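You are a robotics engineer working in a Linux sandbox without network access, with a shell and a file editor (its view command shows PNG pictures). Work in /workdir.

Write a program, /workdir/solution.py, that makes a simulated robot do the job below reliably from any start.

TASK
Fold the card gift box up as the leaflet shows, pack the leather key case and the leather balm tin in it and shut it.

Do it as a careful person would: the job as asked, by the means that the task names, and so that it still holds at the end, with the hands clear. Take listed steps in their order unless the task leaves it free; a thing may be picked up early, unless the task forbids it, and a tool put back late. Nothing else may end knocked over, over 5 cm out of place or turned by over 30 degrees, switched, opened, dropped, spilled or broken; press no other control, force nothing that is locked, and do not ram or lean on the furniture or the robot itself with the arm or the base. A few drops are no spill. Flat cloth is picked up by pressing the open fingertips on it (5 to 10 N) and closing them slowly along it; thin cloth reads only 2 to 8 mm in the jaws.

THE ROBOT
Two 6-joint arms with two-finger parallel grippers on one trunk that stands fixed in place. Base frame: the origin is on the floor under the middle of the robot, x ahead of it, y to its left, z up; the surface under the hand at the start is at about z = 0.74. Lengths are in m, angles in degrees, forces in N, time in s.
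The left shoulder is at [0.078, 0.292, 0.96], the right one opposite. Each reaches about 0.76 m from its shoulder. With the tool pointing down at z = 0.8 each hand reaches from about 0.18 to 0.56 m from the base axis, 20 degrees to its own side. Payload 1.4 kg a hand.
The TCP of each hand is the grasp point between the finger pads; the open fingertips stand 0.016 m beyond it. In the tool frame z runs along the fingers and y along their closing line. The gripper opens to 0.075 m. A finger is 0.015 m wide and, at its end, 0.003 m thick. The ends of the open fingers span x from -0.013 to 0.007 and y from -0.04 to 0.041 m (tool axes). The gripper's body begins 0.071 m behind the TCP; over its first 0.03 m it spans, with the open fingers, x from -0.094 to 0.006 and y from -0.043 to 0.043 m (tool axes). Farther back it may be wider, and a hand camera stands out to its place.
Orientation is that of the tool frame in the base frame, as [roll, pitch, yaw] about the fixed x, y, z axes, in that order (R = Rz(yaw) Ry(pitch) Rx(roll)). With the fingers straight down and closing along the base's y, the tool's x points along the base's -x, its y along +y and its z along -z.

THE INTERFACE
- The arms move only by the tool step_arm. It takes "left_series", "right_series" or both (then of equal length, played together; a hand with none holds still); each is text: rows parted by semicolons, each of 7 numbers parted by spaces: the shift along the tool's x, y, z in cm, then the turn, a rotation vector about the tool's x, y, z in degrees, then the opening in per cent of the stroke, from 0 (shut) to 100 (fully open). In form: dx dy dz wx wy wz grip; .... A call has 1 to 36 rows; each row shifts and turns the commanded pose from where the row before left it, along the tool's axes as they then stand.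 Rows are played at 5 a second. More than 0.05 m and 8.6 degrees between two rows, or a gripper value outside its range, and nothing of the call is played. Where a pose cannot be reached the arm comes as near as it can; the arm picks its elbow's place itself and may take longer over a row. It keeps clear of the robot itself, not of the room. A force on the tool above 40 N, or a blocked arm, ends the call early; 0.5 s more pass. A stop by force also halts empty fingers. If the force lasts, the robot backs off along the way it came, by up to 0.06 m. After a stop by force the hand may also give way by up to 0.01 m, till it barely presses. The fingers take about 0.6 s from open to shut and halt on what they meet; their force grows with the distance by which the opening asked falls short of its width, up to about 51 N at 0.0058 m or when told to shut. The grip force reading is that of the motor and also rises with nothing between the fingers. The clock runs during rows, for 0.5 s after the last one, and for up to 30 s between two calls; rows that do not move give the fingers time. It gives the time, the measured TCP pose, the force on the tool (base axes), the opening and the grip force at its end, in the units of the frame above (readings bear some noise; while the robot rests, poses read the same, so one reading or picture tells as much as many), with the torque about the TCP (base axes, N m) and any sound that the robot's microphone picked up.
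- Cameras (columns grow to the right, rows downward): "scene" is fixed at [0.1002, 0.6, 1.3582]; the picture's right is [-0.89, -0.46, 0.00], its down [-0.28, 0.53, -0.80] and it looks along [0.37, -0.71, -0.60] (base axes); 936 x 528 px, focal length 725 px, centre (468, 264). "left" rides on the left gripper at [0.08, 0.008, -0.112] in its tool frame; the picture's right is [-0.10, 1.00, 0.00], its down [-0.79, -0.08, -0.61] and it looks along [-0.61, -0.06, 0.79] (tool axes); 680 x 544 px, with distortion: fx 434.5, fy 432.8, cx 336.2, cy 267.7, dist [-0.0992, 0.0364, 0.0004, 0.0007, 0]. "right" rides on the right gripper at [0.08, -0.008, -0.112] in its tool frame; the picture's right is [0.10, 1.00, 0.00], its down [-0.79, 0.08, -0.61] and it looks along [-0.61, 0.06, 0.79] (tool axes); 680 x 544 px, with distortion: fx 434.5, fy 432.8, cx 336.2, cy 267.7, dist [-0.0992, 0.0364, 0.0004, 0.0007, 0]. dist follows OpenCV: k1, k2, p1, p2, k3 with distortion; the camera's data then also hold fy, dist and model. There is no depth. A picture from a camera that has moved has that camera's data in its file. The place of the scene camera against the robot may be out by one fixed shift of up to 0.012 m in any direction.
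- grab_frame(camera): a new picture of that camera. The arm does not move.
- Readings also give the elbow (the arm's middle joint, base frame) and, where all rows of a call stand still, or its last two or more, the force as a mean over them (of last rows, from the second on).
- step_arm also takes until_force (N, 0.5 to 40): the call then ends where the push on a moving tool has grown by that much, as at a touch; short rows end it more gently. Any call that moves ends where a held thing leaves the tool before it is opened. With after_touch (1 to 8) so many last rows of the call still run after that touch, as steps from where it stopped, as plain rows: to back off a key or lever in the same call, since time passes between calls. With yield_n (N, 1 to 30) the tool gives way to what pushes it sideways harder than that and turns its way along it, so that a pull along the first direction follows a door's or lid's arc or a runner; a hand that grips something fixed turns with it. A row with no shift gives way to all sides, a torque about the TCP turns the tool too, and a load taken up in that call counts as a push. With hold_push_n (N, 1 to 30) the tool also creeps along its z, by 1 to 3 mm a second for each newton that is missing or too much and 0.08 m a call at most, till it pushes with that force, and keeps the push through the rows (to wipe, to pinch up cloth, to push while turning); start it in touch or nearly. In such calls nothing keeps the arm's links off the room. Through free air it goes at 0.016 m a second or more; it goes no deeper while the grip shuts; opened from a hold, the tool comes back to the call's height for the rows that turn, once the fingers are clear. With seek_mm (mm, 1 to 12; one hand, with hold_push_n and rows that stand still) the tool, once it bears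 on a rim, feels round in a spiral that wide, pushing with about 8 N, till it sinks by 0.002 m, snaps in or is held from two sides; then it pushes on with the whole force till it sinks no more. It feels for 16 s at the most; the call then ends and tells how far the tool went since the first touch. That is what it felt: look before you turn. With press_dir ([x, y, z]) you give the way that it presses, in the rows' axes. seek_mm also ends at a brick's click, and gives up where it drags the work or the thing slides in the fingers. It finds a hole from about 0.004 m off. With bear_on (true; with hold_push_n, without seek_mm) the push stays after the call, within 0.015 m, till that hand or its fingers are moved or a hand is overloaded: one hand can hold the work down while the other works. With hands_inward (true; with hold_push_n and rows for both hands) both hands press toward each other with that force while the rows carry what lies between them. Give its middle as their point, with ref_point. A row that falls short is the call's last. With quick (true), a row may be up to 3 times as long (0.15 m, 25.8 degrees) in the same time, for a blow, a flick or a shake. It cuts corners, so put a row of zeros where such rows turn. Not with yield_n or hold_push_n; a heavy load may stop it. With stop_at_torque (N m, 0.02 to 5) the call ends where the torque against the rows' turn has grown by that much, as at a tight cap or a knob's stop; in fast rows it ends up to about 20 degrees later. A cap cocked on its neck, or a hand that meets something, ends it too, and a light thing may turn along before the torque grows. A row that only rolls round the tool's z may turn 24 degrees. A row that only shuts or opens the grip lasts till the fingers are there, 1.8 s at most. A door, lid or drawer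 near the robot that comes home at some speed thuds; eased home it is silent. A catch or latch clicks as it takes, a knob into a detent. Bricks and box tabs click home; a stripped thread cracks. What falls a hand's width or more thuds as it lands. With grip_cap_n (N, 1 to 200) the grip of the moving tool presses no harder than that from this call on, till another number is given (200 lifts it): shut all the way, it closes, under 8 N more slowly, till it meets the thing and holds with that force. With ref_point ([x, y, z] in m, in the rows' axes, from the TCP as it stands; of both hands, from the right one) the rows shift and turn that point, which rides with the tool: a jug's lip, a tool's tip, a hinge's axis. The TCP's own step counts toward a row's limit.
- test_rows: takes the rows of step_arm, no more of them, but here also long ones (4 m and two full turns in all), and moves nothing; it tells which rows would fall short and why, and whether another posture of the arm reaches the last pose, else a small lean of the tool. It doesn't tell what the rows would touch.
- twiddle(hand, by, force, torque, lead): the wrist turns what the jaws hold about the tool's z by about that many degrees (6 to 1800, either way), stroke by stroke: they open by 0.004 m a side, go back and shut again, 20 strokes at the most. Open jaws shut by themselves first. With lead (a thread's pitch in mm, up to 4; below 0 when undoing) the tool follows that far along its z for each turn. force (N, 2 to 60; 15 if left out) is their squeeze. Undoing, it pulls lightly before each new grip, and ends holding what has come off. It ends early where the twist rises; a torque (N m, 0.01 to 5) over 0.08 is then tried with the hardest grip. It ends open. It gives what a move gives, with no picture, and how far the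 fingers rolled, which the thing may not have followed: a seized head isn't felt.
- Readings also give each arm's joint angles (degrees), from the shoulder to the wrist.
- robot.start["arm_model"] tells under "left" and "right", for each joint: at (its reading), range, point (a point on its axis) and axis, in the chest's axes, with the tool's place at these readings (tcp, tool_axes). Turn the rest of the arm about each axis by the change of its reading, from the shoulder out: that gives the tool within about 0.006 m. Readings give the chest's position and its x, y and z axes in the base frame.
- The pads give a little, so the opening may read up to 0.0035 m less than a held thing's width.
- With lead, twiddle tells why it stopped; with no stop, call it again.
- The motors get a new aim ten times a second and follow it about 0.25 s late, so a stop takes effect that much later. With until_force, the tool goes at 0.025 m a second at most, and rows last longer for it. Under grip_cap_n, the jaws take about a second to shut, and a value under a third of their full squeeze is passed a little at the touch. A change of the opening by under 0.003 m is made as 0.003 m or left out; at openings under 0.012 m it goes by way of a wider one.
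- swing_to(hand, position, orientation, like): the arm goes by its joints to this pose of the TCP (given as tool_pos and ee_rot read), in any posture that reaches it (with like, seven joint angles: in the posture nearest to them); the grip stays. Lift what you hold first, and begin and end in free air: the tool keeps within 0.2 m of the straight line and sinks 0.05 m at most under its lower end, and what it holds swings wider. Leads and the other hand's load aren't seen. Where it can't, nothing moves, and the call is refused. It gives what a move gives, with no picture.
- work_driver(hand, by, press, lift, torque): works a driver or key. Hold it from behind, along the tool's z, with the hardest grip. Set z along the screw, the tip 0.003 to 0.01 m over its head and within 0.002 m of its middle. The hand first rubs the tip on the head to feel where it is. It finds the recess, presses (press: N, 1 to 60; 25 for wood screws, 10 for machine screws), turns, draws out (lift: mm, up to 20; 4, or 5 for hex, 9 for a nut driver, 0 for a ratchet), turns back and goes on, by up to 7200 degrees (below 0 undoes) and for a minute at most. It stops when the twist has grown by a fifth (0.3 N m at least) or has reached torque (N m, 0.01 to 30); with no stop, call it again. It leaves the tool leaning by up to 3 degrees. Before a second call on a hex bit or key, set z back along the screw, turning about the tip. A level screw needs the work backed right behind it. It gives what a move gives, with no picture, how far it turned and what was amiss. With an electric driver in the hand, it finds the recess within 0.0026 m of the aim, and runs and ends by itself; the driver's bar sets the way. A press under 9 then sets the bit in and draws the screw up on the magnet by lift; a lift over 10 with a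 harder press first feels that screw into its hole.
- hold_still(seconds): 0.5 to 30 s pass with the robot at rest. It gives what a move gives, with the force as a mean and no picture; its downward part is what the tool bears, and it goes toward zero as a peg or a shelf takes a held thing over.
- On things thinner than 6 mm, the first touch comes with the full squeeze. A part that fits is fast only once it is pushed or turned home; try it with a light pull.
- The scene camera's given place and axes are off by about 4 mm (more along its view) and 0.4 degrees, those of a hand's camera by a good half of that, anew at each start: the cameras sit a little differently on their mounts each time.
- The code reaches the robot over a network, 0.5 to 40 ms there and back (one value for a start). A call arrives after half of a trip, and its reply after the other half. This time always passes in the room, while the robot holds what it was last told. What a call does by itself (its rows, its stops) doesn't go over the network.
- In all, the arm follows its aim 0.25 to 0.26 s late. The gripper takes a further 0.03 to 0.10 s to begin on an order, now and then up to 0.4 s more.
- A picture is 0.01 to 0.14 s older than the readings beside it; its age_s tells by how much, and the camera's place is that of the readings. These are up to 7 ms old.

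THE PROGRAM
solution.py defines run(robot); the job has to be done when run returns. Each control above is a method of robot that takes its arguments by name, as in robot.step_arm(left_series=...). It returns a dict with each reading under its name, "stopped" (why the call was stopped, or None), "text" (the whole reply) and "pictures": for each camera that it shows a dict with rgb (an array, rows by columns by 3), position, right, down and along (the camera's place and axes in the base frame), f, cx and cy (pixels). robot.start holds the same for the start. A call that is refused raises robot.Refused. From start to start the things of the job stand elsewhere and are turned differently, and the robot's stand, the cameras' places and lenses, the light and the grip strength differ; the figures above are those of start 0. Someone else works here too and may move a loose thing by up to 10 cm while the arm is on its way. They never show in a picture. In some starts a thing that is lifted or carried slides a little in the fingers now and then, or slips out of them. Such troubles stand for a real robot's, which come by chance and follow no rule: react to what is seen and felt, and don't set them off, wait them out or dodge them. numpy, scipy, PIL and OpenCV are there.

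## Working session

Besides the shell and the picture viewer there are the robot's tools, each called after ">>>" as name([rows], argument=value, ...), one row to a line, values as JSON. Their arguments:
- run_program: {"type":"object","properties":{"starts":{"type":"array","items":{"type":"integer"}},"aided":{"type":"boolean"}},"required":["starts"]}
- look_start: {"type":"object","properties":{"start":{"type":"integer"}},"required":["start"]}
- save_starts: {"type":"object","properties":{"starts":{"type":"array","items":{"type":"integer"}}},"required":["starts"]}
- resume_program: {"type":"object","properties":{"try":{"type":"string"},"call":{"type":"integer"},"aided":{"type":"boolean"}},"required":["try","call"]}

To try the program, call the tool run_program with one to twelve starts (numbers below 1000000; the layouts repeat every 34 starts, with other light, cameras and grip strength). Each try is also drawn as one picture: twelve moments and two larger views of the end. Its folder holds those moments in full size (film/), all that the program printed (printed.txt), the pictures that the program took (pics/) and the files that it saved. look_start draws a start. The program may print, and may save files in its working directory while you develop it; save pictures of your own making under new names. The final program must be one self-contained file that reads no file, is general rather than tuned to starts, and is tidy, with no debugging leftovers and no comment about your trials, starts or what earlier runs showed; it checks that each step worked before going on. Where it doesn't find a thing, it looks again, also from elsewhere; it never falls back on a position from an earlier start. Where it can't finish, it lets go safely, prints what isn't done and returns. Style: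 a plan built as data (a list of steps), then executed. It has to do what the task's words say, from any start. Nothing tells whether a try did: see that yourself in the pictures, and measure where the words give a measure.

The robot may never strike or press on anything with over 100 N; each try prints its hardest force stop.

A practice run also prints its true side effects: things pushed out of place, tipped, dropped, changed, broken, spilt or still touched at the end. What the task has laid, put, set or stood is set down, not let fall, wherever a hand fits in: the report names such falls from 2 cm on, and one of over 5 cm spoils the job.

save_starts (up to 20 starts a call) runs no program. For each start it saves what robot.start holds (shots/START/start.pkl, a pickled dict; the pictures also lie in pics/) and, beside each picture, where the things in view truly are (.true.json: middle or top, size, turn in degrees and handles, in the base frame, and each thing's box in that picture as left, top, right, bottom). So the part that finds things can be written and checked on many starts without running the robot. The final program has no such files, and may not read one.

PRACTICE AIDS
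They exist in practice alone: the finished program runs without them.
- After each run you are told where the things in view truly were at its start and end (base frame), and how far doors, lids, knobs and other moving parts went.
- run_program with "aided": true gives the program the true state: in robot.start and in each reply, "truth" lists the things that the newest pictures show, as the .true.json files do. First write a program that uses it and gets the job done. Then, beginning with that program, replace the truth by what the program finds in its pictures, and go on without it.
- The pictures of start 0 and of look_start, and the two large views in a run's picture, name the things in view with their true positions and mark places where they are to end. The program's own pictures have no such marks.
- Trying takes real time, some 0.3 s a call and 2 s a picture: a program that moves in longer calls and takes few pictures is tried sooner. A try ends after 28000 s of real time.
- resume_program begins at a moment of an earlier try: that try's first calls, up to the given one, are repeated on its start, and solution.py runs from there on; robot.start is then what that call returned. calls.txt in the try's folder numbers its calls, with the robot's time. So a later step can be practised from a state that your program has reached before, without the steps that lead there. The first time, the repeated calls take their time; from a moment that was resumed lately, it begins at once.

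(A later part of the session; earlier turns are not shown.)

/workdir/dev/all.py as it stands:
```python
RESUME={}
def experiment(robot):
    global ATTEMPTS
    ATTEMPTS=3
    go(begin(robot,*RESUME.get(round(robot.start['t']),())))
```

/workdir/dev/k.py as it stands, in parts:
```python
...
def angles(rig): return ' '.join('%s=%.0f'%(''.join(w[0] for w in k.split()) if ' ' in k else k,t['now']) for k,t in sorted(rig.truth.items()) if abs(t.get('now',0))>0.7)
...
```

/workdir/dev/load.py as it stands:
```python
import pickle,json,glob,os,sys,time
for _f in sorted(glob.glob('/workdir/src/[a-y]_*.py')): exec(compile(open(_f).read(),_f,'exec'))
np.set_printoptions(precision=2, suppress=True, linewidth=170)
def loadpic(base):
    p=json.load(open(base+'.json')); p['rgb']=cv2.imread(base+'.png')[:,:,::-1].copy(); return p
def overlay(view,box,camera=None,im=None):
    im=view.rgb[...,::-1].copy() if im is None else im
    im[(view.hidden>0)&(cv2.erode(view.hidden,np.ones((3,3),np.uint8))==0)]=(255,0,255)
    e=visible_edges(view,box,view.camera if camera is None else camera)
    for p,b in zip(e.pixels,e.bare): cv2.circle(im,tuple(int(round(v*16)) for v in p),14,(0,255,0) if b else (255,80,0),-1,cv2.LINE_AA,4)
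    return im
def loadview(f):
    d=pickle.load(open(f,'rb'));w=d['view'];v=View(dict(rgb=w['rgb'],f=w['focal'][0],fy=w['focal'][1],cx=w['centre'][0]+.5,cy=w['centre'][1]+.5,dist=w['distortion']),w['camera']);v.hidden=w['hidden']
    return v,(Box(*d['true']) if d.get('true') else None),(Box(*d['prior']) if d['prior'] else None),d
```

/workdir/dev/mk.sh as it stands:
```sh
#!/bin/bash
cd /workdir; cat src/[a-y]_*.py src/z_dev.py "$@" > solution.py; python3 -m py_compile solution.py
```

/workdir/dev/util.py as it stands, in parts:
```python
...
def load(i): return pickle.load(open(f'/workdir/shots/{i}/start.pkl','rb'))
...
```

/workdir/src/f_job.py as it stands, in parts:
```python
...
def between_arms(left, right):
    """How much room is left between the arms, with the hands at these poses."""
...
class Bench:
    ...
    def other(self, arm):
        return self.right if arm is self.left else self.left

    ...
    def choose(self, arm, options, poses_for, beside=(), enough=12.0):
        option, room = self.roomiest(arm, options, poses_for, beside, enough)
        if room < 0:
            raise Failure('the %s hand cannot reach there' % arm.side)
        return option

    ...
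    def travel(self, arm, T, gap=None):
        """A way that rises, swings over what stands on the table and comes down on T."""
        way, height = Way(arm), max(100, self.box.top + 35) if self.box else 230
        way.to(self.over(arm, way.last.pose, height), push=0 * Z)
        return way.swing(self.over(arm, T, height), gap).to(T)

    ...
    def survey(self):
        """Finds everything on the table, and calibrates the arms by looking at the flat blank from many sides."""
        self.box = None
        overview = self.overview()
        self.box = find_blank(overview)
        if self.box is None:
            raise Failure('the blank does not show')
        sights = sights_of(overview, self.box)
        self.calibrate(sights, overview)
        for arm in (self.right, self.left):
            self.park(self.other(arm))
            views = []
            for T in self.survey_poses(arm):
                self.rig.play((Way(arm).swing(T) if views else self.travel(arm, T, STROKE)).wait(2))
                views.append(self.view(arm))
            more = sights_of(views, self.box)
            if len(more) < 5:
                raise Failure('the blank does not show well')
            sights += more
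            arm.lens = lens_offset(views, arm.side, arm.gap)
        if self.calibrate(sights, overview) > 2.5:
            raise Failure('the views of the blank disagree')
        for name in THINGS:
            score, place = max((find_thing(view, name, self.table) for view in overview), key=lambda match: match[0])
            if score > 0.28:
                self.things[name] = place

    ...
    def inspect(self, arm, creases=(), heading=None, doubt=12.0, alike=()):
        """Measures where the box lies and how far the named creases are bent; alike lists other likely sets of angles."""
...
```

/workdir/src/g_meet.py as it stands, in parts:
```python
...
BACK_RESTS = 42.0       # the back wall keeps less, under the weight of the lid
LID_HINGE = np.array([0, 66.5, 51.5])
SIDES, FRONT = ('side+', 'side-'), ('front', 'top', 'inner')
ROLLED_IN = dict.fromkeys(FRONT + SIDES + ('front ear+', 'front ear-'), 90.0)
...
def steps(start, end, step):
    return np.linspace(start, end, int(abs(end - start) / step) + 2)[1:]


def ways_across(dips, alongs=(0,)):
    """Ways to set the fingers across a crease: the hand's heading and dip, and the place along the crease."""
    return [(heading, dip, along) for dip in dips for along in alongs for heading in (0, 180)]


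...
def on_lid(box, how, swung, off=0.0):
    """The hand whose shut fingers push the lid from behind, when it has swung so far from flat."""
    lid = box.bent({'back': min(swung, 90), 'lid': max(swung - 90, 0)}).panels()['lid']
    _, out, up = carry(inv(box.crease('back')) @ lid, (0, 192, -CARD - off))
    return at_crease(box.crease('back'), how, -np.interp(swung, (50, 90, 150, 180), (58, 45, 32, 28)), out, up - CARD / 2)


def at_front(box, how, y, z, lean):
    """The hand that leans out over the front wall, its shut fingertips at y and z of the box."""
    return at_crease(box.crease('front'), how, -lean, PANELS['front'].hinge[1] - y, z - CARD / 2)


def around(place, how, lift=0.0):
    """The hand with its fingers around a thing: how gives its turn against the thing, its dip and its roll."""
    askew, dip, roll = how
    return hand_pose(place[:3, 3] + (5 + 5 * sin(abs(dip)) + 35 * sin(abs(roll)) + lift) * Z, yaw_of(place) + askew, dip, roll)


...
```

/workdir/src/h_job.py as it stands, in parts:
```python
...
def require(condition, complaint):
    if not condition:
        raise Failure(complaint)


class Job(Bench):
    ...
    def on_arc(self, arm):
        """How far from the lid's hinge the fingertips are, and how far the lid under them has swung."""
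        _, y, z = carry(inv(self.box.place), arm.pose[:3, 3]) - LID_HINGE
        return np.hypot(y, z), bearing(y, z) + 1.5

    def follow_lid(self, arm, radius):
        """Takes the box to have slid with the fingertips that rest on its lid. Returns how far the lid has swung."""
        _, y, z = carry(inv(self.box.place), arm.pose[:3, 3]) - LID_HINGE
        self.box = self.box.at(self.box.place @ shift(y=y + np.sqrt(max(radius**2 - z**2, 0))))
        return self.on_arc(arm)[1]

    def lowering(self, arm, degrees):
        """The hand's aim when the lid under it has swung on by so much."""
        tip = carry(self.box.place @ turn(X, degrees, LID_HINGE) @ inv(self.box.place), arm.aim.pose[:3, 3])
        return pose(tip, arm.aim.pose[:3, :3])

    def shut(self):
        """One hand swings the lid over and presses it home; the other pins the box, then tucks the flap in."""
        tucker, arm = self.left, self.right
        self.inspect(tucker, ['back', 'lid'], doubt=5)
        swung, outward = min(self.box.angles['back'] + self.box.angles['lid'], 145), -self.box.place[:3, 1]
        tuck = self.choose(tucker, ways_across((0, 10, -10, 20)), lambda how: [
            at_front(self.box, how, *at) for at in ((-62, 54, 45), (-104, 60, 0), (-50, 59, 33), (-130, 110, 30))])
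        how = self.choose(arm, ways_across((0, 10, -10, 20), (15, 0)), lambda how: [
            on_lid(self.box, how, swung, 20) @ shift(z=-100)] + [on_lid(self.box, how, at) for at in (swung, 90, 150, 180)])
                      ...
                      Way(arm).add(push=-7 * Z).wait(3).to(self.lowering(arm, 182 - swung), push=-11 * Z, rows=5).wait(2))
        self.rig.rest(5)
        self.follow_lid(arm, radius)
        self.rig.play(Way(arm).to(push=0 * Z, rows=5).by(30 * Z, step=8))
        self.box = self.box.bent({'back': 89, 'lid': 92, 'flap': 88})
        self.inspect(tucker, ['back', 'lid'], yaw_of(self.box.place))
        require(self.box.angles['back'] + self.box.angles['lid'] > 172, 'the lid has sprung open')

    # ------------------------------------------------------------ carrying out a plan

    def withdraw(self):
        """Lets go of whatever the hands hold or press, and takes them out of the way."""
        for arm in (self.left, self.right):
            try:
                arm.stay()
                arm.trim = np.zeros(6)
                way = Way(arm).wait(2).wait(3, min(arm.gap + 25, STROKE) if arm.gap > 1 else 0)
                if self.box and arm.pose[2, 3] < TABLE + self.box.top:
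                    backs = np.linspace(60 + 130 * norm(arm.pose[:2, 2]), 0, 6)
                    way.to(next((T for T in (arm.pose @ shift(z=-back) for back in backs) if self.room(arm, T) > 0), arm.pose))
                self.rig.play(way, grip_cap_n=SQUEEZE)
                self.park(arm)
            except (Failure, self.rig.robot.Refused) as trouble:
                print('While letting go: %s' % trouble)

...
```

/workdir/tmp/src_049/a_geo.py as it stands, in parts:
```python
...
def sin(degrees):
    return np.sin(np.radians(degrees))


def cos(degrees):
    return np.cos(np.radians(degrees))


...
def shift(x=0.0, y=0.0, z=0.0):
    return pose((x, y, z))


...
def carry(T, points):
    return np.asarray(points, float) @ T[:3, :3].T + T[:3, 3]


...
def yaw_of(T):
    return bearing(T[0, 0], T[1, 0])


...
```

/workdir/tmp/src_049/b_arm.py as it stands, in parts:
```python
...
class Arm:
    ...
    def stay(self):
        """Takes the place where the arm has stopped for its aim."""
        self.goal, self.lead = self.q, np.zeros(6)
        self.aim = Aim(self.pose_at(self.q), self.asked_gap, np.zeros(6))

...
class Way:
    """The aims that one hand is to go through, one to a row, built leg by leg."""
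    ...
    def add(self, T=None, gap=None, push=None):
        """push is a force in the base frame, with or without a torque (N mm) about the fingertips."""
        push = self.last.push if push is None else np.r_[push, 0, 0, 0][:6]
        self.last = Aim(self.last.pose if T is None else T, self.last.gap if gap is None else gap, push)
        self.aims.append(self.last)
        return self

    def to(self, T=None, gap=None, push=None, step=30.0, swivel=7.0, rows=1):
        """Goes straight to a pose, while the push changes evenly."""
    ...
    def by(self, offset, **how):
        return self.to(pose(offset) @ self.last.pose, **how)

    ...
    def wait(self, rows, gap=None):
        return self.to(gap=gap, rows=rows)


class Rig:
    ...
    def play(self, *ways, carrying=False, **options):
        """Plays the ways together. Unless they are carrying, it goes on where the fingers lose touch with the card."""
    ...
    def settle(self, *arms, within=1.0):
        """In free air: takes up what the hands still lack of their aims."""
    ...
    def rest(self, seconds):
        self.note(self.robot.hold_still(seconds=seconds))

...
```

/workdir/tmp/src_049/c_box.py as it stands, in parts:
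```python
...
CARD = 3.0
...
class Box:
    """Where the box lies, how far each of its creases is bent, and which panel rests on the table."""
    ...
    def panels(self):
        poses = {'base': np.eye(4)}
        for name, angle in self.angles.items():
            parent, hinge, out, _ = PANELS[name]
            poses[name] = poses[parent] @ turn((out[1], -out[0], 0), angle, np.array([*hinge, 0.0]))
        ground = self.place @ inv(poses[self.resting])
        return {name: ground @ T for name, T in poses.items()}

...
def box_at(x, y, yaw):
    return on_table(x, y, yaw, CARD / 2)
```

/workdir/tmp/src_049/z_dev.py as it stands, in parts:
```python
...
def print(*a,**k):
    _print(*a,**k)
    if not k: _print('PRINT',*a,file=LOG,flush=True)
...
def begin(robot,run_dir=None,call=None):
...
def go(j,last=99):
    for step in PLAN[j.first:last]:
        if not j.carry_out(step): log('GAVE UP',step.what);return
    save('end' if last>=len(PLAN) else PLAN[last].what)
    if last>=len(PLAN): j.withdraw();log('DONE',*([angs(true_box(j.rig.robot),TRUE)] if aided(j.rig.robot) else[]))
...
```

```bash
cd /workdir; cat src/d_see.py
```

```text
# ---------------------------------------------------------------- seeing

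FINGER = np.array([(x, y, z) for x0, x1, thick, z in ((-5, 5, 2.3, 0), (-9, 6, 2.6, -3), (-30, 6, 6.3, -27),
                                                      (-75, 6, 22, -70), (-94, 6, 22, -86))
                   for x in (x0, x1) for y in (0, thick)], float)
FINGER_EDGES = [((5.7, 2.3, -2.7), (6.2, 6.35, -27.2), 14), ((4.7, 0.6, -0.2), (4.7, 2.0, -0.2), 8),
                ((2.7, 0, -0.2), (-4.3, 0, -0.2), 6), ((-9.2, 0, -3.2), (-24.1, 0, -22.2), 14)]
FAR_SEARCH = (50, 40, 30, 20, 12, 8, 5, 3, 3)         # how far to look for an edge, round by round, in pixels
SLOTS = [[(x0, -64), (x0, -59.4), (x1, -59.4), (x1, -64)] for x0, x1 in ((29.5, 66), (-66, -29.5))]


def hand_parts(side, gap):
    """Convex parts that make up a hand: the fingers, the body, the wrist, the camera's arm and the camera."""
    finger, y = FINGER + (0, gap / 2, 0), 8 * SIGN[side]
    return [finger, finger * (1, -1, 1), block((-94, 6), (-43, 43), (-116, -86)),
            block((-75, -13), (-31, 31), (-215, -116)), block((0, 85), (y - 9, y + 9), (-143, -127)),
            block((68, 100), (y - 15, y + 15), (-149, -115))]


def arm_parts(side, hand, gap):
    """Convex parts that make up an arm, in the base frame."""
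    links = link_poses(side, solve_joints(side, hand)[0])
    return [carry(hand, part) for part in hand_parts(side, gap)] + [
        carry(links[1], block((-45, 45), (-45, 45), (-40, 300))), carry(links[2], block((-95, -5), (-40, 40), (0, 270))),
        carry(links[3], block((-45, 45), (-40, 40), (-30, 110)))]


def filled(part):
    """A convex part's corners and points between them."""
    first, second = np.triu_indices(len(part), 1)
    return np.vstack([part] + [part[first] + share * (part[second] - part[first]) for share in (.25, .5, .75)])


class View:
    """A picture, the pose of its camera, and a mask of what the robot hides in it.

    redness counts from the tint of the table's wood; pale is 1 where something less red shows, such as card.
    """

    def __init__(self, picture, camera=None):
        self.rgb = picture['rgb']
        self.focal = np.array([picture['f'], picture.get('fy', picture['f'])])
        self.centre = np.array([picture['cx'], picture['cy']]) - 0.5
        self.distortion = np.array(picture.get('dist', np.zeros(5)), float)
        if camera is None:
            u, _, v = np.linalg.svd(np.array([picture[axis] for axis in ('right', 'down', 'along')], float).T)
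            camera = pose(np.array(picture['position']) * 1000, u @ v)
        self.camera = camera
        self.hidden = np.zeros(self.rgb.shape[:2], np.uint8)
        red, self.light, _ = cv2.split(cv2.GaussianBlur(self.rgb.astype(np.float32), (0, 0), 0.8))
        tint = cv2.GaussianBlur(np.log((red + 3) / (self.light + 3)), (0, 0), 0.8)
        counts, tints = np.histogram(tint[self.light > 22], 31, (0.24, 0.55))
        self.redness = tint - tints[np.convolve(counts, (1, 2, 3, 2, 1), 'same').argmax()] - 0.005
        self.pale = ramp(-self.redness, 0.08, 0.2)

    def project(self, points, camera=None):
        seen = carry(inv(self.camera if camera is None else camera), points)
        flat = seen[..., :2] / np.maximum(seen[..., 2:], 1.0)
        r2 = np.minimum((flat**2).sum(-1, keepdims=True), 2.0)
        k1, k2 = self.distortion[:2]
        return flat * (1 + k1 * r2 + k2 * r2**2) * self.focal + self.centre

    def rays(self, pixels):
        bent = flat = (np.asarray(pixels, float) - self.centre) / self.focal
        k1, k2 = self.distortion[:2]
        for _ in range(6):
            r2 = np.minimum((flat**2).sum(-1, keepdims=True), 2.0)
            flat = bent / (1 + k1 * r2 + k2 * r2**2)
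        return unit(np.concatenate([flat, np.ones_like(flat[..., :1])], -1) @ self.camera[:3, :3].T)

    def at(self, image, points):
        """What a layer of the picture holds where these points show; NaN where they don't."""
        pixels = self.project(points)
        shown = (sample(self.hidden, pixels, 1) == 0) & (carry(inv(self.camera), points)[..., 2] > 40)
        return np.where(shown, sample(image, pixels), np.nan)

    def hide(self, parts, margin):
        mask = np.zeros_like(self.hidden)
        for part in parts:
            points = filled(part)
            ahead = points[carry(inv(self.camera), points)[:, 2] > 15]
            if len(ahead) > 2:
                cv2.fillConvexPoly(mask, cv2.convexHull(self.project(ahead).clip(-5000, 5000).astype(np.int32)), 1)
        self.hidden |= cv2.dilate(mask, np.ones((2 * margin + 1,) * 2, np.uint8))


def sample(image, pixels, outside=None):
    pixels = pixels.astype(np.float32)
    if outside is None:
        return cv2.remap(image, pixels[..., 0], pixels[..., 1], cv2.INTER_LINEAR, borderMode=cv2.BORDER_REPLICATE)
    return cv2.remap(image, pixels[..., 0], pixels[..., 1], cv2.INTER_NEAREST, borderValue=outside)


def nearest_edges(image, hidden, pixels, normals, reach, falling, least):
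    """Looks along each normal for an edge; where falling is set, only for one from bright to dark."""
    steps = np.arange(-reach - 2, reach + 3)
    line = pixels[:, None] + steps[None, :, None] * normals[:, None]
    values, masked = sample(image, line), sample(hidden, line, 1)[:, 1:-1] > 0
    slope = values[:, :-2] - values[:, 2:]
    slope = np.where(falling[:, None], slope, np.abs(slope))
    peak = (slope[:, 1:-1] >= slope[:, :-2]) & (slope[:, 1:-1] > slope[:, 2:]) & ~masked[:, 1:-1]
    score = np.where(peak, np.minimum(slope[:, 1:-1], 2.5 * least[:, None]) * (1 - 0.5 * np.abs(steps[2:-2]) / reach), 0)
    row, best = np.arange(len(pixels)), score.argmax(1) + 1
    a, b, c = slope[row, best - 1], slope[row, best], slope[row, best + 1]
    offset = steps[1:-1][best] + 0.5 * (a - c) / np.minimum(a - 2 * b + c, -1e-6)
    return offset, (score.max(1) > 0) & (b > least) & ~masked[:, reach + 1]


def outline_points(outline, spacing=4.0):
    """Points along a polygon that runs counterclockwise, and their outward normals."""
    corners, points, normals = np.array(outline, float), [], []
    for a, b in zip(corners, np.roll(corners, -1, 0)):
        length, along = norm(b - a), unit(b - a)
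        if length >= 4:
            for run in np.linspace(1.5, length - 1.5, max(2, int(length / spacing))):
                points.append([*(a + along * run), 0])
                normals.append([along[1], -along[0], 0])
    return np.array(points), np.array(normals)


def rim_points():
    rims = [(name, panel.outline) for name, panel in PANELS.items()] + [('base', slot) for slot in SLOTS]
    found = [outline_points(outline) for _, outline in rims]
    owner = np.concatenate([[list(PANELS).index(name)] * len(points) for (name, _), (points, _) in zip(rims, found)])
    in_slot = np.arange(len(owner)) >= sum(len(points) for points, _ in found[:len(PANELS)])
    return np.vstack([points for points, _ in found]), np.vstack([normals for _, normals in found]), owner, in_slot


RIM, RIM_NORMAL, RIM_OWNER, IN_SLOT = rim_points()
HULLS = [outline_points(cv2.convexHull(np.float32(panel.outline))[:, 0], 1000) for panel in PANELS.values()]


def ranges_to_card(box, origin, rays):
    """How far each ray goes to each panel."""
    ranges = []
    for T, (points, normals) in zip(box.panels().values(), HULLS):
        start, ways = carry(inv(T), origin), rays @ T[:3, :3]
        nearest = np.full(len(rays), np.inf)
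        for face in (-CARD / 2, CARD / 2):
            far = (face - start[2]) / np.where(np.abs(ways[:, 2]) < 1e-6, 1e-6, ways[:, 2])
            inside = ((start + far[:, None] * ways) @ normals.T < (points * normals).sum(1)).all(1) & (far > 0)
            nearest = np.where(inside, np.minimum(nearest, far), nearest)
        ranges.append(nearest)
    return np.array(ranges)


Edges = namedtuple('Edges', 'owner local pixels normals bare')


def place_points(box, owner, local):
    T = np.array(list(box.panels().values()))[owner]
    return np.einsum('nij,nj->ni', T[:, :3, :3], local) + T[:, :3, 3]


def visible_edges(view, box, camera, clear=2.0):
    """The box's outlines as a camera would see them; bare marks those with no card behind them."""
    eye = camera[:3, 3]
    eyes = np.array([carry(inv(T), eye) for T in box.panels().values()])[RIM_OWNER] - RIM
    rim_shows = ((eyes * RIM_NORMAL).sum(1) > 0) & ~IN_SLOT
    level = np.sign(eyes[:, 2:]) * np.where(rim_shows, -1, 1)[:, None] * Z
    local = RIM + level * CARD / 2
    along = np.cross(Z, RIM_NORMAL)
    across = unit(np.cross(eyes, along))
    across *= np.sign((across * (RIM_NORMAL + level * ~IN_SLOT[:, None])).sum(1, keepdims=True))
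    points = place_points(box, RIM_OWNER, local)
    distance = norm(points - eye, axis=1)
    beside = place_points(box, RIM_OWNER, local + across * (clear * distance / view.focal[0])[:, None])
    ranges = ranges_to_card(box, eye, unit(beside - eye))
    ranges[RIM_OWNER, np.arange(len(RIM))] = np.inf
    behind = ranges.min(0) - distance
    pixels = view.project(points, camera)
    tangents = view.project(place_points(box, RIM_OWNER, local + along), camera) - pixels
    normals = unit(tangents[:, ::-1] * (1, -1))
    normals *= np.sign((normals * (view.project(beside, camera) - pixels)).sum(1, keepdims=True))
    shown = (behind > 14) & (sample(view.hidden, pixels[None], 1)[0] == 0) & (carry(inv(camera), points)[:, 2] > 40)
    return Edges(RIM_OWNER[shown], local[shown], pixels[shown], normals[shown], np.isinf(behind[shown]))


Fit = namedtuple('Fit', 'box camera share scatter')


def fit_box(view, box, place_spread, camera_spread, angle_spreads, reaches):
    """Moves the box, its creases and the camera, each within its spread, till the box's edges meet the picture's.

    share tells how many of the edges that should show were met; scatter is the covariance of
    the box's place (3), the camera's (6) and the creases.
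    """
    names = list(angle_spreads)
    spread = np.array([place_spread[0]] * 2 + [place_spread[1]] + [camera_spread[0]] * 3 + [camera_spread[1]] * 3
                      + list(angle_spreads.values()), float)

    def state(x):
        place = box.place @ shift(x[0], x[1]) @ turn(Z, x[2])
        return (box.at(place).bent({name: box.angles[name] + by for name, by in zip(names, x[9:])}),
                view.camera @ twist(x[3:9]))

    x, image = np.zeros(len(spread)), view.light / max(np.percentile(view.light, 85), 20)
    for reach in reaches:
        now, camera = state(x)
        edges = visible_edges(view, now, camera, 2.0 if reach < 6 else 8.0)
        if len(edges.owner) < 30:
            return Fit(box, view.camera, 0.0, np.diag(spread**2))
        offset, found = nearest_edges(image, view.hidden, edges.pixels, edges.normals, reach, edges.bare,
                                      np.where(edges.bare, 0.1, 0.04))
        slopes = []
        for step in np.eye(len(x)) * 0.01:
            moved, eye = state(x + step)
            pixels = view.project(place_points(moved, edges.owner, edges.local), eye)
            slopes.append(((pixels - edges.pixels) * edges.normals).sum(1) / 0.01)
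        slopes, change = np.array(slopes).T, np.zeros(len(x))
        trust = found * np.where(edges.bare, 1.0, 0.25) / (0.4 * reach)**2
        for tight in (0.6, 0.6, 0.3, 0.2, 0.2, 0.2):
            weight = trust / (1 + ((offset - slopes @ change) / (reach * tight))**2)
            normal = slopes.T @ (slopes * weight[:, None]) + np.diag(spread**-2)
            change = np.linalg.solve(normal, slopes.T @ (weight * offset) - x / spread**2)
        x = x + change
    met = found & (np.abs(offset - slopes @ change) < 1.5)
    return Fit(*state(x), met[edges.bare].sum() / max(edges.bare.sum(), 60), inv(normal))


def lens_offset(views, side, gap):
    """How far the camera sits off its given place, from where the fingers show in all its views."""
    points, along = [], []
    for mirror in ((1, 1, 1), (1, -1, 1)):
        for a, b, count in FINGER_EDGES:
            points += list((np.linspace(a, b, count) + (0, gap / 2, 0)) * mirror)
            along += [unit(np.subtract(b, a)) * mirror] * count
    points, along = np.array(points), np.array(along)
    middles = np.outer(np.sign(points[:, 1]), (0, gap / 2 + 1, 0)) - 15 * Z
    view, red = views[0], np.percentile([view.rgb[..., 0] for view in views], 85, axis=0)
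    image = -0.7 * np.log(cv2.GaussianBlur(red.astype(np.float32), (0, 0), 0.8) + 25)
    moved, everywhere = np.zeros(3), np.ones(len(points), bool)
    for reach in (28, 16, 8, 4, 3):
        camera = pose(moved) @ lens_mount(side)
        pixels = view.project(points, camera)
        normals = unit((view.project(points + 0.1 * along, camera) - pixels)[:, ::-1] * (1, -1))
        normals *= np.sign((normals * (pixels - view.project(middles, camera))).sum(1, keepdims=True))
        offset, found = nearest_edges(image, np.zeros_like(view.hidden), pixels, normals, reach, everywhere,
                                      0.12 * everywhere)
        if found.sum() < 20:
            return np.zeros(3)
        slopes = np.array([((view.project(points - 0.01 * step, camera) - pixels) * normals).sum(1) / 0.01
                           for step in np.eye(3)]).T
        change = np.zeros(3)
        for tight in (0.6, 0.6, 0.2, 0.2, 0.2, 0.2):
            weight = found / (1 + ((offset - slopes @ change) / (reach * tight))**2)
            change = np.linalg.solve(slopes.T @ (slopes * weight[:, None]) + np.eye(3) * (reach / 50)**2,
                                     slopes.T @ (weight * offset))
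        moved = moved + change
    return moved
```

```bash
cd /workdir; cat src/e_find.py; cat dev/show.py dev/ev.py
```

```text
# ---------------------------------------------------------------- finding things

Shape = namedtuple('Shape', 'length width height rounding')
THINGS = {'balm tin': Shape(52.0, 52.0, 21.0, 26.0), 'key case': Shape(100.0, 48.0, 20.0, 8.0)}
LEAFLET_WIDTH, LEAFLET_LEAN = 430.0, 30.0

# The table's near and left edges, and the middle of the leaflet's lower edge with x pointing away from the robot.
Table = namedtuple('Table', 'near left leaflet')


def plan_points(pitch, height=0.0):
    x, y = np.meshgrid(np.arange(60, 860, pitch), np.arange(-600, 660, pitch))
    return np.dstack([x, y, np.full_like(x, TABLE + height, float)])


def pale_plan(views, points):
    """The table seen from above: 1 where it is pale, -1 on wood, 0 where the views don't tell."""
    layers = np.array([view.at(view.pale, points) for view in views]) * 2 - 1
    return np.nansum(layers, 0) / np.maximum(np.isfinite(layers).sum(0), 1)


def best_match(layers, points, pattern, yaws, allowed=True):
    """Where, and turned how, the layers of a plan agree best with the weights that pattern(x, y) gives."""
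    pitch, (radius, weights) = points[0, 1, 0] - points[0, 0, 0], pattern
    x, y = np.meshgrid(*[np.arange(-(radius // pitch), radius // pitch + 1) * pitch] * 2)
    best = (-np.inf, None)
    for yaw in yaws:
        kernels = weights(x * cos(yaw) + y * sin(yaw), y * cos(yaw) - x * sin(yaw))
        score = sum(cv2.filter2D(np.nan_to_num(layer).astype(np.float32), -1, kernel.astype(np.float32),
                                 borderType=cv2.BORDER_CONSTANT) for layer, kernel in zip(layers, kernels))
        score = np.where(allowed, score, -np.inf)
        spot = np.unravel_index(score.argmax(), score.shape)
        if score[spot] > best[0]:
            best = (score[spot], on_table(*points[spot][:2], yaw))
    return best


def mean_over(region):
    return region / max(region.sum(), 1)


def beyond_blank(x, y):
    """How far points of the box's frame lie outside the flat blank; below 0 inside."""
    blank = np.zeros((800, 800), np.uint8)
    for outline in OUTLINES.values():
        cv2.fillPoly(blank, [np.int32(outline[:, :2] + 400)], 1)
    blank = cv2.morphologyEx(blank, cv2.MORPH_CLOSE, np.ones((7, 7), np.uint8))
    depth = cv2.distanceTransform(1 - blank, cv2.DIST_L2, 3) - cv2.distanceTransform(blank, cv2.DIST_L2, 3)
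    return sample(depth, np.dstack([x, y]) + 400)


def blank_weights(x, y):
    beyond = beyond_blank(x, y)
    return [mean_over(beyond < 0) + mean_over((beyond < 0) & (beyond > -30)) - 2 * mean_over((beyond > 0) & (beyond < 30))]


def leaflet_weights(x, y):
    face = (x > 0) & (x < 50) & (abs(y) < LEAFLET_WIDTH / 2)
    return [mean_over(face) - mean_over((x > -35) & (x < 12) & (abs(y) < LEAFLET_WIDTH / 2 + 45) & ~face)]


def case_weights(x, y):
    from_seam = np.maximum(abs(x) - 45, abs(y) - 18.5)
    return [0.35 * (mean_over(from_seam < -3) - mean_over(abs(from_seam - 28) < 4)),
            0.65 * (mean_over(abs(from_seam) < 1.6) - mean_over(abs(abs(from_seam) - 6) < 2))]


def tin_weights(x, y):
    radius = np.hypot(x, y)
    return [0.6 * (mean_over(radius < 21.5) - mean_over((radius > 23) & (radius < 33))),
            0.4 * (mean_over(radius < 26) - mean_over((radius > 28) & (radius < 36)))]


def find_blank(views):
    """The flat blank, roughly, from cameras that may look some degrees off. None if it doesn't show."""
    points = plan_points(6)
    plan = pale_plan(views, points)
    score, place = best_match([plan], points, (330, blank_weights), range(0, 360, 6))
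    if score < 1.0:
        return None
    ends = [Box(place @ shift(z=CARD / 2) @ turn(Z, flip, np.array([0, 52, 0.0]))) for flip in (0, 180)]
    return max(ends, key=lambda box: sum(fit_box(view, box, (0.01, 0.01), (15, 5), {}, FAR_SEARCH).share**2
                                         for view in views))


def find_table(views, blank):
    """The table's edges and the leaflet, with the flat blank left out. None if they don't show."""
    points = plan_points(4)
    plan = pale_plan(views, points) * (beyond_blank(*carry(inv(blank.place), points)[..., :2].transpose(2, 0, 1)) > 22)
    x, y = points[0, :, 0], points[:, 0, 1]
    near = x[np.cumsum(plan[abs(y) < 380].sum(0) * (x < 480)).argmax()]
    left = y[np.cumsum(-plan[:, (x > near + 30) & (x < near + 300)].sum(1) - 0.1).argmax()]
    allowed = (points[..., 0] > near + 250) & (abs(points[..., 1]) < 350)
    score, leaflet = best_match([plan], points, (270, leaflet_weights), range(-24, 25, 2), allowed)
    return Table(near, left, leaflet) if score > 0.9 else None


def find_thing(view, name, table, height=0.0):
    """The key case or the tin in a picture, and how well it matches, from 0 to 1."""
    points = plan_points(2, THINGS[name].height + height)
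    allowed = (points[..., 0] > table.near) & (points[..., 1] < table.left) & (to_leaflet(table, points) > 15)
    if name == 'balm tin':
        layers = [view.at(layer, points) for layer in (ramp(-view.redness, 0.45, 0.65), view.pale)]
        return best_match(layers, points, (40, tin_weights), [0], allowed)
    bright = cv2.morphologyEx(np.log(view.light + 3), cv2.MORPH_TOPHAT, np.ones((11, 11), np.uint8))
    layers = [view.at(layer, points) for layer in (ramp(view.redness, 0.04, 0.2), ramp(bright, 0.1, 0.5))]
    rough = yaw_of(best_match(layers, points, (92, case_weights), range(0, 180, 6), allowed)[1])
    return best_match(layers, points, (92, case_weights), rough + np.arange(-3, 4, 1.5), allowed)


def to_leaflet(table, points):
    """How far points lie from the leaflet; below 0 behind its face."""
    x, y, z = np.moveaxis(carry(inv(table.leaflet), points), -1, 0)
    ahead, beside = z * sin(LEAFLET_LEAN) - x * cos(LEAFLET_LEAN), abs(y) - LEAFLET_WIDTH / 2 - 25
    return np.where(beside > 0, np.hypot(np.maximum(ahead, 0), beside), ahead)


def to_thing(name, place, points):
    """How far points lie from the key case or the tin, seen from above."""
    length, width, _, rounding = THINGS[name]
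    beyond = np.abs(carry(inv(place), points)[:, :2]) - np.array([length, width]) / 2 + rounding
    return norm(np.maximum(beyond, 0), axis=1) - rounding


class Silhouette:
    """Rates a box by how well it covers what is pale on the table, and no wood, in a picture."""

    SCALE = 4

    def __init__(self, view, table, things):
        rows, columns = np.array(view.hidden.shape) // self.SCALE
        pixels = (np.dstack(np.meshgrid(np.arange(columns), np.arange(rows))) + 0.5) * self.SCALE - 0.5
        rays, eye = view.rays(pixels), view.camera[:3, 3]
        ground = eye + rays * ((TABLE - eye[2]) / np.minimum(rays[..., 2], -0.02))[..., None]
        on_wood = ((ground[..., 0] > table.near + 12) & (ground[..., 1] < table.left - 15) & (ground[..., 1] > -560)
                   & (carry(inv(table.leaflet), ground)[..., 0] < -15))
        shown = sample(view.hidden, pixels, 1) == 0
        for name, place in things.items():
            shown &= norm(np.cross(carry(place, 10 * Z) - eye, rays), axis=-1) > THINGS[name].length / 2 + 12
        pale = cv2.resize(view.pale, (columns, rows), interpolation=cv2.INTER_AREA)
        self.view, self.votes = view, np.float32((pale * on_wood - (1 - pale)) * shown)

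    def cover(self, box):
        mask, outlines = np.zeros(self.votes.shape, np.uint8), box.outlines()
        pixels = ((self.view.project(np.vstack(outlines)) + 0.5) / self.SCALE - 0.5).clip(-2000, 2000)
        for polygon in np.split(np.int32(pixels * 16), np.cumsum([len(outline) for outline in outlines])[:-1]):
            cv2.fillPoly(mask, [polygon], 1, shift=4)
        return mask

    def score(self, box):
        return float((self.votes * self.cover(box)).sum())

    def misfit(self, box):
        """The share of the box, and of what is pale, that lies well off the other."""
        cover = self.cover(box) > 0
        wrong = np.uint8(np.where(cover, self.votes < -0.5, self.votes > 0.5))
        return cv2.erode(wrong, np.ones((3, 3), np.uint8)).sum() / max((self.votes > 0.5).sum(), 1500)


def rim_votes(view, box):
    """For each point of the box's outlines that should show, how well it meets an edge in the picture."""
    edges = visible_edges(view, box, view.camera)
    if not len(edges.owner):
        return np.zeros(1)
    least = np.full(len(edges.owner), 0.12)
    offset, found = nearest_edges(np.log(view.light + 8), view.hidden, edges.pixels, edges.normals, 8, least < 0, least)
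    return found * np.exp(-(offset / 5)**2) - 0.25


def search_box(view, silhouette, box, spread, names, rng):
    """The box that covers the silhouette best; spread is that of its x, y and turn and of the named creases."""
    middle = carry(inv(box.place), box.corners().mean(0)) * (1, 1, 0)

    def state(x):
        x = x * spread
        return box.at(box.place @ shift(x[0], x[1]) @ turn(Z, x[2], middle)).bent(
            {name: min(max(box.angles[name] + by, 0), 102) for name, by in zip(names, x[3:])})

    def merit(x):
        return silhouette.score(state(x)) - 12 * np.log1p(x**2).sum()

    best, scatter = np.zeros(len(spread)), np.eye(len(spread)) * 3
    for _ in range(10):
        tries = np.vstack([best, rng.multivariate_normal(best, scatter, 70)])
        tries = tries[np.argsort([-merit(x) for x in tries])[:12]]
        scatter = 0.25 * scatter + 0.75 * (tries - best).T @ (tries - best) / len(tries)
        best = tries[:6].mean(0)
    for k in range(3, len(spread)):
        reach = min(3 * spread[k], 60) // 4
        tries = [best + np.eye(len(spread))[k] * by / spread[k] for by in np.arange(-reach, reach + 1) * 4]
        best = max(tries, key=lambda x: merit(x) + 3 * rim_votes(view, state(x)).sum())
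    return state(best)


def track_box(view, silhouette, box, place_spread, angle_spreads):
    """Searches about the box as it was known for the one that the picture shows, in more ways while few edges are met."""
    names, rng, fits = list(angle_spreads), np.random.default_rng(0), []
    for of_place, of_angles in ((1, 1), (0.25, 2), (1, 0.3), (1.5, 2), (0.6, 1.5)):
        spread = np.r_[np.array([place_spread[0], *place_spread]) * of_place, np.array([*angle_spreads.values()]) * of_angles]
        found = search_box(view, silhouette, box, spread, names, rng)
        fits.append(fit_box(view, found, (3, 1), (0.7, 0.2), dict.fromkeys(names, 3.0), (12, 8, 5, 3, 3)))
        fits += [fit_box(view, start, (8, 3), (0.7, 0.2), dict.fromkeys(names, 8.0), (20, 12, 8, 5, 3, 3))
                 for start in [box.at(found.place), found.at(box.place)] + [box] * (len(fits) == 1)]
        scores = np.array([(silhouette.score(fit.box), rim_votes(view, fit.box).sum()) for fit in fits])
        scores = scores / np.maximum(scores.max(0), (500, 60))
        best = fits[np.argmax([fit.share for fit in fits] + scores @ (5, 0.8))].box
        if rim_votes(view, best).mean() > 0.4 and silhouette.misfit(best) < 0.02:
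            break
    return best
"""show.py out.png view.pkl...: pictures with the true box's edges."""
exec(open('/workdir/dev/load.py').read())
ims=[]
for f in sys.argv[2:]:
    v,t,p,d=loadview(f);im=overlay(v,t or p);cv2.putText(im,f[5:].replace('views/',''),(5,20),0,.6,(255,255,255),2);ims.append(im)
while len(ims)%2 and len(ims)>1: ims.append(ims[0]*0)
cv2.imwrite(sys.argv[1],np.vstack([np.hstack(ims[i:i+2]) for i in range(0,len(ims),2)]))
"""ev.py RUNGLOB [reps]: the tracker on saved views, from the saved prior and from disturbed ones."""
exec(open('/workdir/dev/load.py').read())
from multiprocessing import Pool
SH={(''.join(w[0] for w in n.split())+n[-1] if ' ' in n else n[0]+n[-1] if n[-1] in '+-' else n[:2]):n for n in list(PANELS)[1:]}
def cases(pat):
    out=[]
    for d in sorted(x for p in pat.split(',') for x in glob.glob('/workdir/runs/'+p+'*')):
        seen=set()
        for l in open(d+'/log.txt'):
            if ' look ' in l and 'err' in l:
                n=int(l.split()[0]);f='%s/views/%03d.pkl'%(d,n)
                if n in seen or not os.path.exists(f) or float(re.findall(r' m(\d\S*)',l)[-1])>.3: continue
                seen.add(n);out.append((f,[SH[s] for s in re.findall(r'(\S+)=',l.split('|')[0])]))
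    return out
def one(job):
    f,creases,rep=job;v,t,p,d=loadview(f)
    if not d.get('table'): return None
    sil=Silhouette(v,Table(*d['table']),d['things']);rng=np.random.default_rng(rep)
    if rep: p=p.at(t.place@shift(*rng.normal(0,7,2))@turn(Z,rng.normal(0,2.5)),t.resting).bent({n:max(t.angles[n]+rng.normal(0,9),0) for n in creases})
    t0=time.process_time();b=track_box(v,sil,p,(10,3),dict.fromkeys(creases,12.));b=getattr(b,'box',b);t0=time.process_time()-t0
    m=np.array((0,190*(t.resting=='back'),0));e=carry(inv(t.place)@b.place,m)[:2]-m[:2]
    return f[14:-4].replace('/views/',':'),rep,e,wrap(yaw_of(b.place)-yaw_of(t.place)),{n:round(b.angles[n]-t.angles[n]) for n in creases},sil.misfit(b),t0,rim_votes(v,b).mean()
if __name__=='__main__':
    cv2.setNumThreads(1);reps=int(sys.argv[2]) if len(sys.argv)>2 else 1
    R=[r for r in Pool(2).map(one,[(f,c,k) for f,c in cases(sys.argv[1]) for k in range(reps)],1) if r]
    bad=[r for r in R if norm(r[2])>5 or abs(r[3])>1.5 or max(map(abs,r[4].values()),default=0)>8 or r[5]>.01]
    for r in bad: print(r[0],r[1],np.round(r[2]),'%.1f'%r[3],r[4],"m%.3f q%.2f"%(r[5],r[7]))
    print(len(R),'looks',len(bad),'bad; median err %.1f, time %.1f s'%(np.median([norm(r[2]) for r in R]),np.mean([r[6] for r in R])))
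```

```bash
cd /workdir; rm -rf tmp/src_050; cp -r src tmp/src_050; python3 - <<'E'
import re
p='src/h_job.py';s=open(p).read()
a=s.index('    def shut(self):');b=s.index('    # ------------------------------------------------------------ carrying out a plan')
s=s[:a]+'''    def swing_lid(self, arm, how):
        outward, way = -self.box.place[:3, 1], Way(arm)
        for at in steps(BACK_RESTS, AJAR, 7):
            push = np.interp(at, (40, 90, 150), (0, 1.5, 3.5)) * (sin(at) * outward + cos(at) * Z)
            way.add(on_lid(self.box, how, at), push=push)
        self.rig.play(way.wait(2))
        for _ in range(3):
            if self.on_arc(arm)[1] < AJAR - 3:
                self.rig.play(Way(arm).to(self.lowering(arm, min(AJAR - self.on_arc(arm)[1], 8)), rows=2).wait(1))
        require(abs(self.on_arc(arm)[1] - AJAR) < 9, 'the lid does not swing over')
        arm.stay()

    def tuck_flap(self, tucker, how, arm):
        """One hand bends the flap in behind the front wall, while the other presses the lid down till the flap is caught."""
        def lack():
            return (at_flap(self.box, how, swung, TUCKED) - tucker.pose)[:3, 3] @ -outward

        outward, (radius, swung) = -self.box.place[:3, 1], self.on_arc(arm)
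        self.rig.play(Way(arm).add(push=0.6 * outward - 4 * Z),
                      Way(tucker).wait(2).to(push=0 * Z, rows=3).to(at_front(self.box, how, -68, 59, 48))
                      .to(at_front(self.box, how, -102, 66, 30)).to(at_flap(self.box, how, swung, 55, 16)))
        self.rig.settle(tucker, within=1.5)
        swung = self.follow_lid(arm, radius)
        way = Way(tucker).to(at_flap(self.box, how, swung, 55), rows=2)
        for bent in steps(55, TUCKED, 7):
            way.add(at_flap(self.box, how, swung, bent), push=-np.interp(bent, (55, 85), (0, 5.5)) * outward)
        self.rig.play(way.wait(1), Way(arm).wait(2).to(push=2.5 * outward - 6.5 * Z, rows=6))
        for force in (8, 10, 12, 14, 16, 18):
            swung = self.follow_lid(arm, radius)
            for _ in range(2):
                if swung < 163 and lack() > 2.5:
                    self.rig.play(Way(tucker).by(-min(lack(), 8) * outward, rows=2).wait(1))
                    swung = self.follow_lid(arm, radius)
            if swung > 163:
                return radius
            require(lack() < 7, 'the flap does not bend in')
            arm.stay()
            self.rig.play(Way(arm).add(push=2.5 * outward - (force - 2) * Z)
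                          .to(self.lowering(arm, 8), push=2.5 * outward - force * Z, rows=4).wait(1))
        require(self.follow_lid(arm, radius) > 161, 'the flap does not go in')
        return radius

    def shut(self):
        """One hand swings the lid over and presses it home; the other pins the box, then tucks the flap in."""
        tucker, arm = self.left, self.right
        self.inspect(tucker, ['back', 'lid'], doubt=5)
        tuck = self.choose(tucker, ways_across((0, 10, -10, 20)), lambda how: [
            at_front(self.box, how, -62, 54, 45), at_flap(self.box, how, AJAR, 55, 16),
            at_flap(self.box, how, AJAR, TUCKED), at_front(self.box, how, -130, 110, 30)])
        how = self.choose(arm, ways_across((0, 10, -10, 20), (15, 0)), lambda how: [
            on_lid(self.box, how, BACK_RESTS, 20) @ shift(z=-100)] + [on_lid(self.box, how, at) for at in (BACK_RESTS, 90, 150, 180)])
        behind, above = on_lid(self.box, how, BACK_RESTS, 20), at_front(self.box, tuck, -62, 64, 45)
        self.rig.play(self.travel(tucker, above @ shift(z=-60), 0).to(above), self.travel(arm, behind @ shift(z=-100), 0))
        self.rig.settle(tucker)
        self.rig.play(Way(tucker).by(-10 * Z, rows=2).to(push=-16 * Z, rows=3), Way(arm).to(behind))
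        self.swing_lid(arm, how)
        radius = self.tuck_flap(tucker, tuck, arm)
        swung = self.follow_lid(arm, radius)
        arm.stay()
        tucker.stay()
        self.rig.play(Way(tucker).wait(1).to(at_front(self.box, tuck, -75, 70, 25), rows=3)
                      .to(at_front(self.box, tuck, -130, 110, 30)),
                      Way(arm).add(push=-7 * Z).wait(3).to(self.lowering(arm, 182 - swung), push=-11 * Z, rows=5).wait(2))
        self.rig.rest(5)
        self.follow_lid(arm, radius)
        self.rig.play(Way(arm).to(push=0 * Z, rows=5).by(30 * Z, step=8))
        self.box = self.box.bent({'back': 89, 'lid': 92, 'flap': 88})
        self.inspect(tucker, ['back', 'lid'], yaw_of(self.box.place))
        require(self.box.angles['back'] + self.box.angles['lid'] > 172, 'the lid has sprung open')

'''+s[b:]
s=s.replace('''        for arm in (self.left, self.right):
            try:
                arm.stay()
                arm.trim = np.zeros(6)
                way = Way(arm).wait(2).wait(3,''','''        for arm in (self.right, self.left):
            try:
                for either in (arm, self.other(arm)):
                    either.stay()
                    either.trim = np.zeros(6)
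                self.rig.play(Way(arm).wait(2), Way(self.other(arm)).wait(2))
                way = Way(arm).wait(3,''')
open(p,'w').write(s)
p='src/g_meet.py';s=open(p).read()
s=s.replace('''LID_HINGE =''','''AJAR = 145.0            # how far the lid has swung from flat while its flap is bent in
TUCKED = 110.0          # how far the flap is then bent
LID_HINGE =''')
s=s.replace("(50, 90, 150, 180), (58, 45, 32, 28)","(50, 90, 150, 180), (58, 45, 38, 34)")
s=s.replace('''def around(place''','''def at_flap(box, how, swung, bent, off=0.0):
    """The hand whose shut fingers bear on the flap's edge, the fingertips a little under it."""
    flap = box.bent({'back': 90, 'lid': swung - 90, 'flap': bent}).panels()['flap']
    _, y, z = carry(inv(box.place) @ flap, (0, 283.5, -CARD / 2))
    lean = np.interp(bent, (70, TUCKED), (0, 18))
    return at_front(box, how, y - 4 - off + 11 * sin(lean), z - 11, lean)


def around(place''')
open(p,'w').write(s)
E
dev/mk.sh dev/all.py; cat > tmp/t1.py <<'E'
exec(open('/workdir/dev/load.py').read())
b=Box(box_at(400,20,180),ROLLED_IN)
for sw in (145,152,160,168):
  for bent in (55,70,85,110):
    T=at_flap(b,(180,0,0),145,bent);U=on_lid(b,(0,0,15),sw)
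    print(sw,bent,carry(inv(b.place),T[:3,3]).round(),carry(inv(b.place),at_flap(b,(180,0,0),sw,bent)[:3,3]).round(),carry(inv(b.place),U[:3,3]).round(),round(between_arms(T,U)))
E
python3 tmp/t1.py; cat dev/load.py; cat dev/dry.sh
```

```text
145 55 [  0. -79.  97.] [  0. -79.  97.] [15.  8. 96.] 24
145 70 [  0. -74.  87.] [  0. -74.  87.] [15.  8. 96.] 17
145 85 [  0. -65.  79.] [  0. -65.  79.] [15.  8. 96.] 23
145 110 [  0. -47.  70.] [  0. -47.  70.] [15.  8. 96.] 18
152 55 [  0. -79.  97.] [  0. -85.  80.] [15.  3. 89.] 18
152 70 [  0. -74.  87.] [  0. -79.  70.] [15.  3. 89.] 13
152 85 [  0. -65.  79.] [  0. -69.  63.] [15.  3. 89.] 16
152 110 [  0. -47.  70.] [  0. -50.  56.] [15.  3. 89.] 13
160 55 [  0. -79.  97.] [  0. -89.  59.] [15. -2. 80.] 12
160 70 [  0. -74.  87.] [  0. -81.  50.] [15. -2. 80.] 7
160 85 [  0. -65.  79.] [  0. -71.  44.] [15. -2. 80.] 9
160 110 [  0. -47.  70.] [  0. -51.  39.] [15. -2. 80.] 7
168 55 [  0. -79.  97.] [  0. -90.  38.] [15. -5. 70.] 10
168 70 [  0. -74.  87.] [  0. -81.  30.] [15. -5. 70.] 3
168 85 [  0. -65.  79.] [  0. -70.  25.] [15. -5. 70.] 4
168 110 [  0. -47.  70.] [  0. -49.  23.] [15. -5. 70.] 1
import pickle,json,glob,os,sys,time
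for _f in sorted(glob.glob('/workdir/src/[a-y]_*.py')): exec(compile(open(_f).read(),_f,'exec'))
np.set_printoptions(precision=2, suppress=True, linewidth=170)
def loadpic(base):
    p=json.load(open(base+'.json')); p['rgb']=cv2.imread(base+'.png')[:,:,::-1].copy(); return p
def overlay(view,box,camera=None,im=None):
    im=view.rgb[...,::-1].copy() if im is None else im
    im[(view.hidden>0)&(cv2.erode(view.hidden,np.ones((3,3),np.uint8))==0)]=(255,0,255)
    e=visible_edges(view,box,view.camera if camera is None else camera)
    for p,b in zip(e.pixels,e.bare): cv2.circle(im,tuple(int(round(v*16)) for v in p),14,(0,255,0) if b else (255,80,0),-1,cv2.LINE_AA,4)
    return im
def loadview(f):
    d=pickle.load(open(f,'rb'));w=d['view'];v=View(dict(rgb=w['rgb'],f=w['focal'][0],fy=w['focal'][1],cx=w['centre'][0]+.5,cy=w['centre'][1]+.5,dist=w['distortion']),w['camera']);v.hidden=w['hidden']
    return v,(Box(*d['true']) if d.get('true') else None),(Box(*d['prior']) if d['prior'] else None),d
#!/bin/bash
cd /workdir; L=${@:-$(seq 0 33)}; echo $L | tr ' ' '\n' | xargs -P2 -I{} sh -c 'python3 dev/fake.py {} > /tmp/fake_{}.txt 2>&1'
for i in $L; do grep -v 'settle:' /tmp/fake_$i.txt | tail -n +2 | sed -E "s/!! [0-9]+ /!! /; s/, [0-9]+, [0-9]+\)/)/g; s/^ +//; s/$/ @$i/"; done | python3 -c "
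import sys,collections,re
D=collections.OrderedDict()
for l in sys.stdin:
    t,n=l.strip().rsplit('@',1);m=re.search(r'\((-?\d+)(?=\)|, .(left|right))|room (-?\d+)',t);v=m and(m[1] or m[3])
    k=t if not m else t[:m.start()]+t[m.end():];D.setdefault(k,[]).append(n+(':'+v if v else ''))
for k,v in D.items(): print(k[:130],' '.join(v[:12]),'...%d'%len(v) if len(v)>12 else '')"
```

```bash
cd /workdir; cat > dev/all.py <<'E'
RESUME={908:('050_start2',388),836:('050_start1',358),861:('050_start9',369),896:('050_start24',382)}
def experiment(robot):
    global ATTEMPTS
    t=robot.start['t'];near=[v for k,v in RESUME.items() if abs(k-t)<2]
    ATTEMPTS=1 if near else 3
    assert near or t<1
    go(begin(robot,*(near[0] if near else())))
E
dev/mk.sh dev/all.py; dev/dry.sh 27 0
```

```text
(no output)
```

>>> resume_program(try="050_start2", call=388, aided=true)

```text
start 2: the program ran to its end; ended at 961 s after 26 calls; force stops 2, the hardest at 40 N; side effects: none; picture: runs/051_start2/film.png
truly, at the start (base frame, m): card gift box middle [0.433, -0.108, 0.741], turned 141.0 degrees; leather key case middle [0.572, 0.154, 0.75], turned 80.0 degrees; card gift box inside top [0.432, -0.109, 0.743], turned 141.0 degrees; leather balm tin middle [0.47, 0.189, 0.75], turned -113.0 degrees; card gift box lid flap middle [0.27, -0.312, 0.741], turned to 0.0 degrees (shut 90.0, open 0.0); card gift box left lid wing middle [0.398, -0.313, 0.741], turned to 0.0 degrees (shut 90.0, open 0.0); card gift box lid middle [0.321, -0.248, 0.741], turned to -0.0 degrees (shut 90.0, open 0.0); card gift box right lid wing middle [0.241, -0.187, 0.741], turned to 0.0 degrees (shut 90.0, open 0.0); card gift box left back ear middle [0.463, -0.249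, 0.741], turned to 0.0 degrees (shut 90.0, open 0.0); card gift box back wall middle [0.376, -0.18, 0.741], turned to -0.0 degrees (shut 90.0, open 0.0); card gift box right back ear middle [0.288, -0.11, 0.741], turned to 0.0 degrees (shut 90.0, open 0.0); card gift box left side middle [0.521, -0.178, 0.741], turned to -0.0 degrees (shut 90.0, open 0.0)
truly, at the end (base frame, m): card gift box middle [0.39, 0.012, 0.741], turned -180.0 degrees; card gift box right front ear middle [0.333, 0.075, 0.767], turned to 89.6 degrees (shut 90.0, open 0.0); card gift box wall top middle [0.39, 0.076, 0.793], turned to 86.8 degrees (shut 90.0, open 0.0); card gift box front wall middle [0.39, 0.079, 0.767], turned to 89.4 degrees (shut 90.0, open 0.0)
truly, parts that move: card gift box lid flap turns from 90 (shut) to 0 (open) degrees: 0 at the start, 0 to 120.6 on the way, 86.6 at the end; card gift box left lid wing turns from 90 (shut) to 0 (open) degrees: 0 at the start, 0 to 161.1 on the way, 93.7 at the end; card gift box lid turns from 90 (shut) to 0 (open) degrees: -0 at the start, -0.4 to 93.1 on the way, 93.1 at the end; card gift box right lid wing turns from 90 (shut) to 0 (open) degrees: 0 at the start, 0 to 158.1 on the way, 92 at the end; card gift box left back ear turns from 90 (shut) to 0 (open) degrees: 0 at the start, -26.9 to 149.8 on the way, 89.5 at the end; card gift box back wall turns from 90 (shut) to 0 (open) degrees: -0 at the start, -1.5 to 90.5 on the way, 87.6 at the end; card gift box right back ear turns from 90 (shut) to 0 (open) degrees: 0 at the start, -26.8 to 155.5 on the way, 89.5 at the end; card gift box left side turns from 90 (shut) to 0 (open) degrees: -0 at the start, -0 to 147.8 on the way, 89.8 at the end
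```

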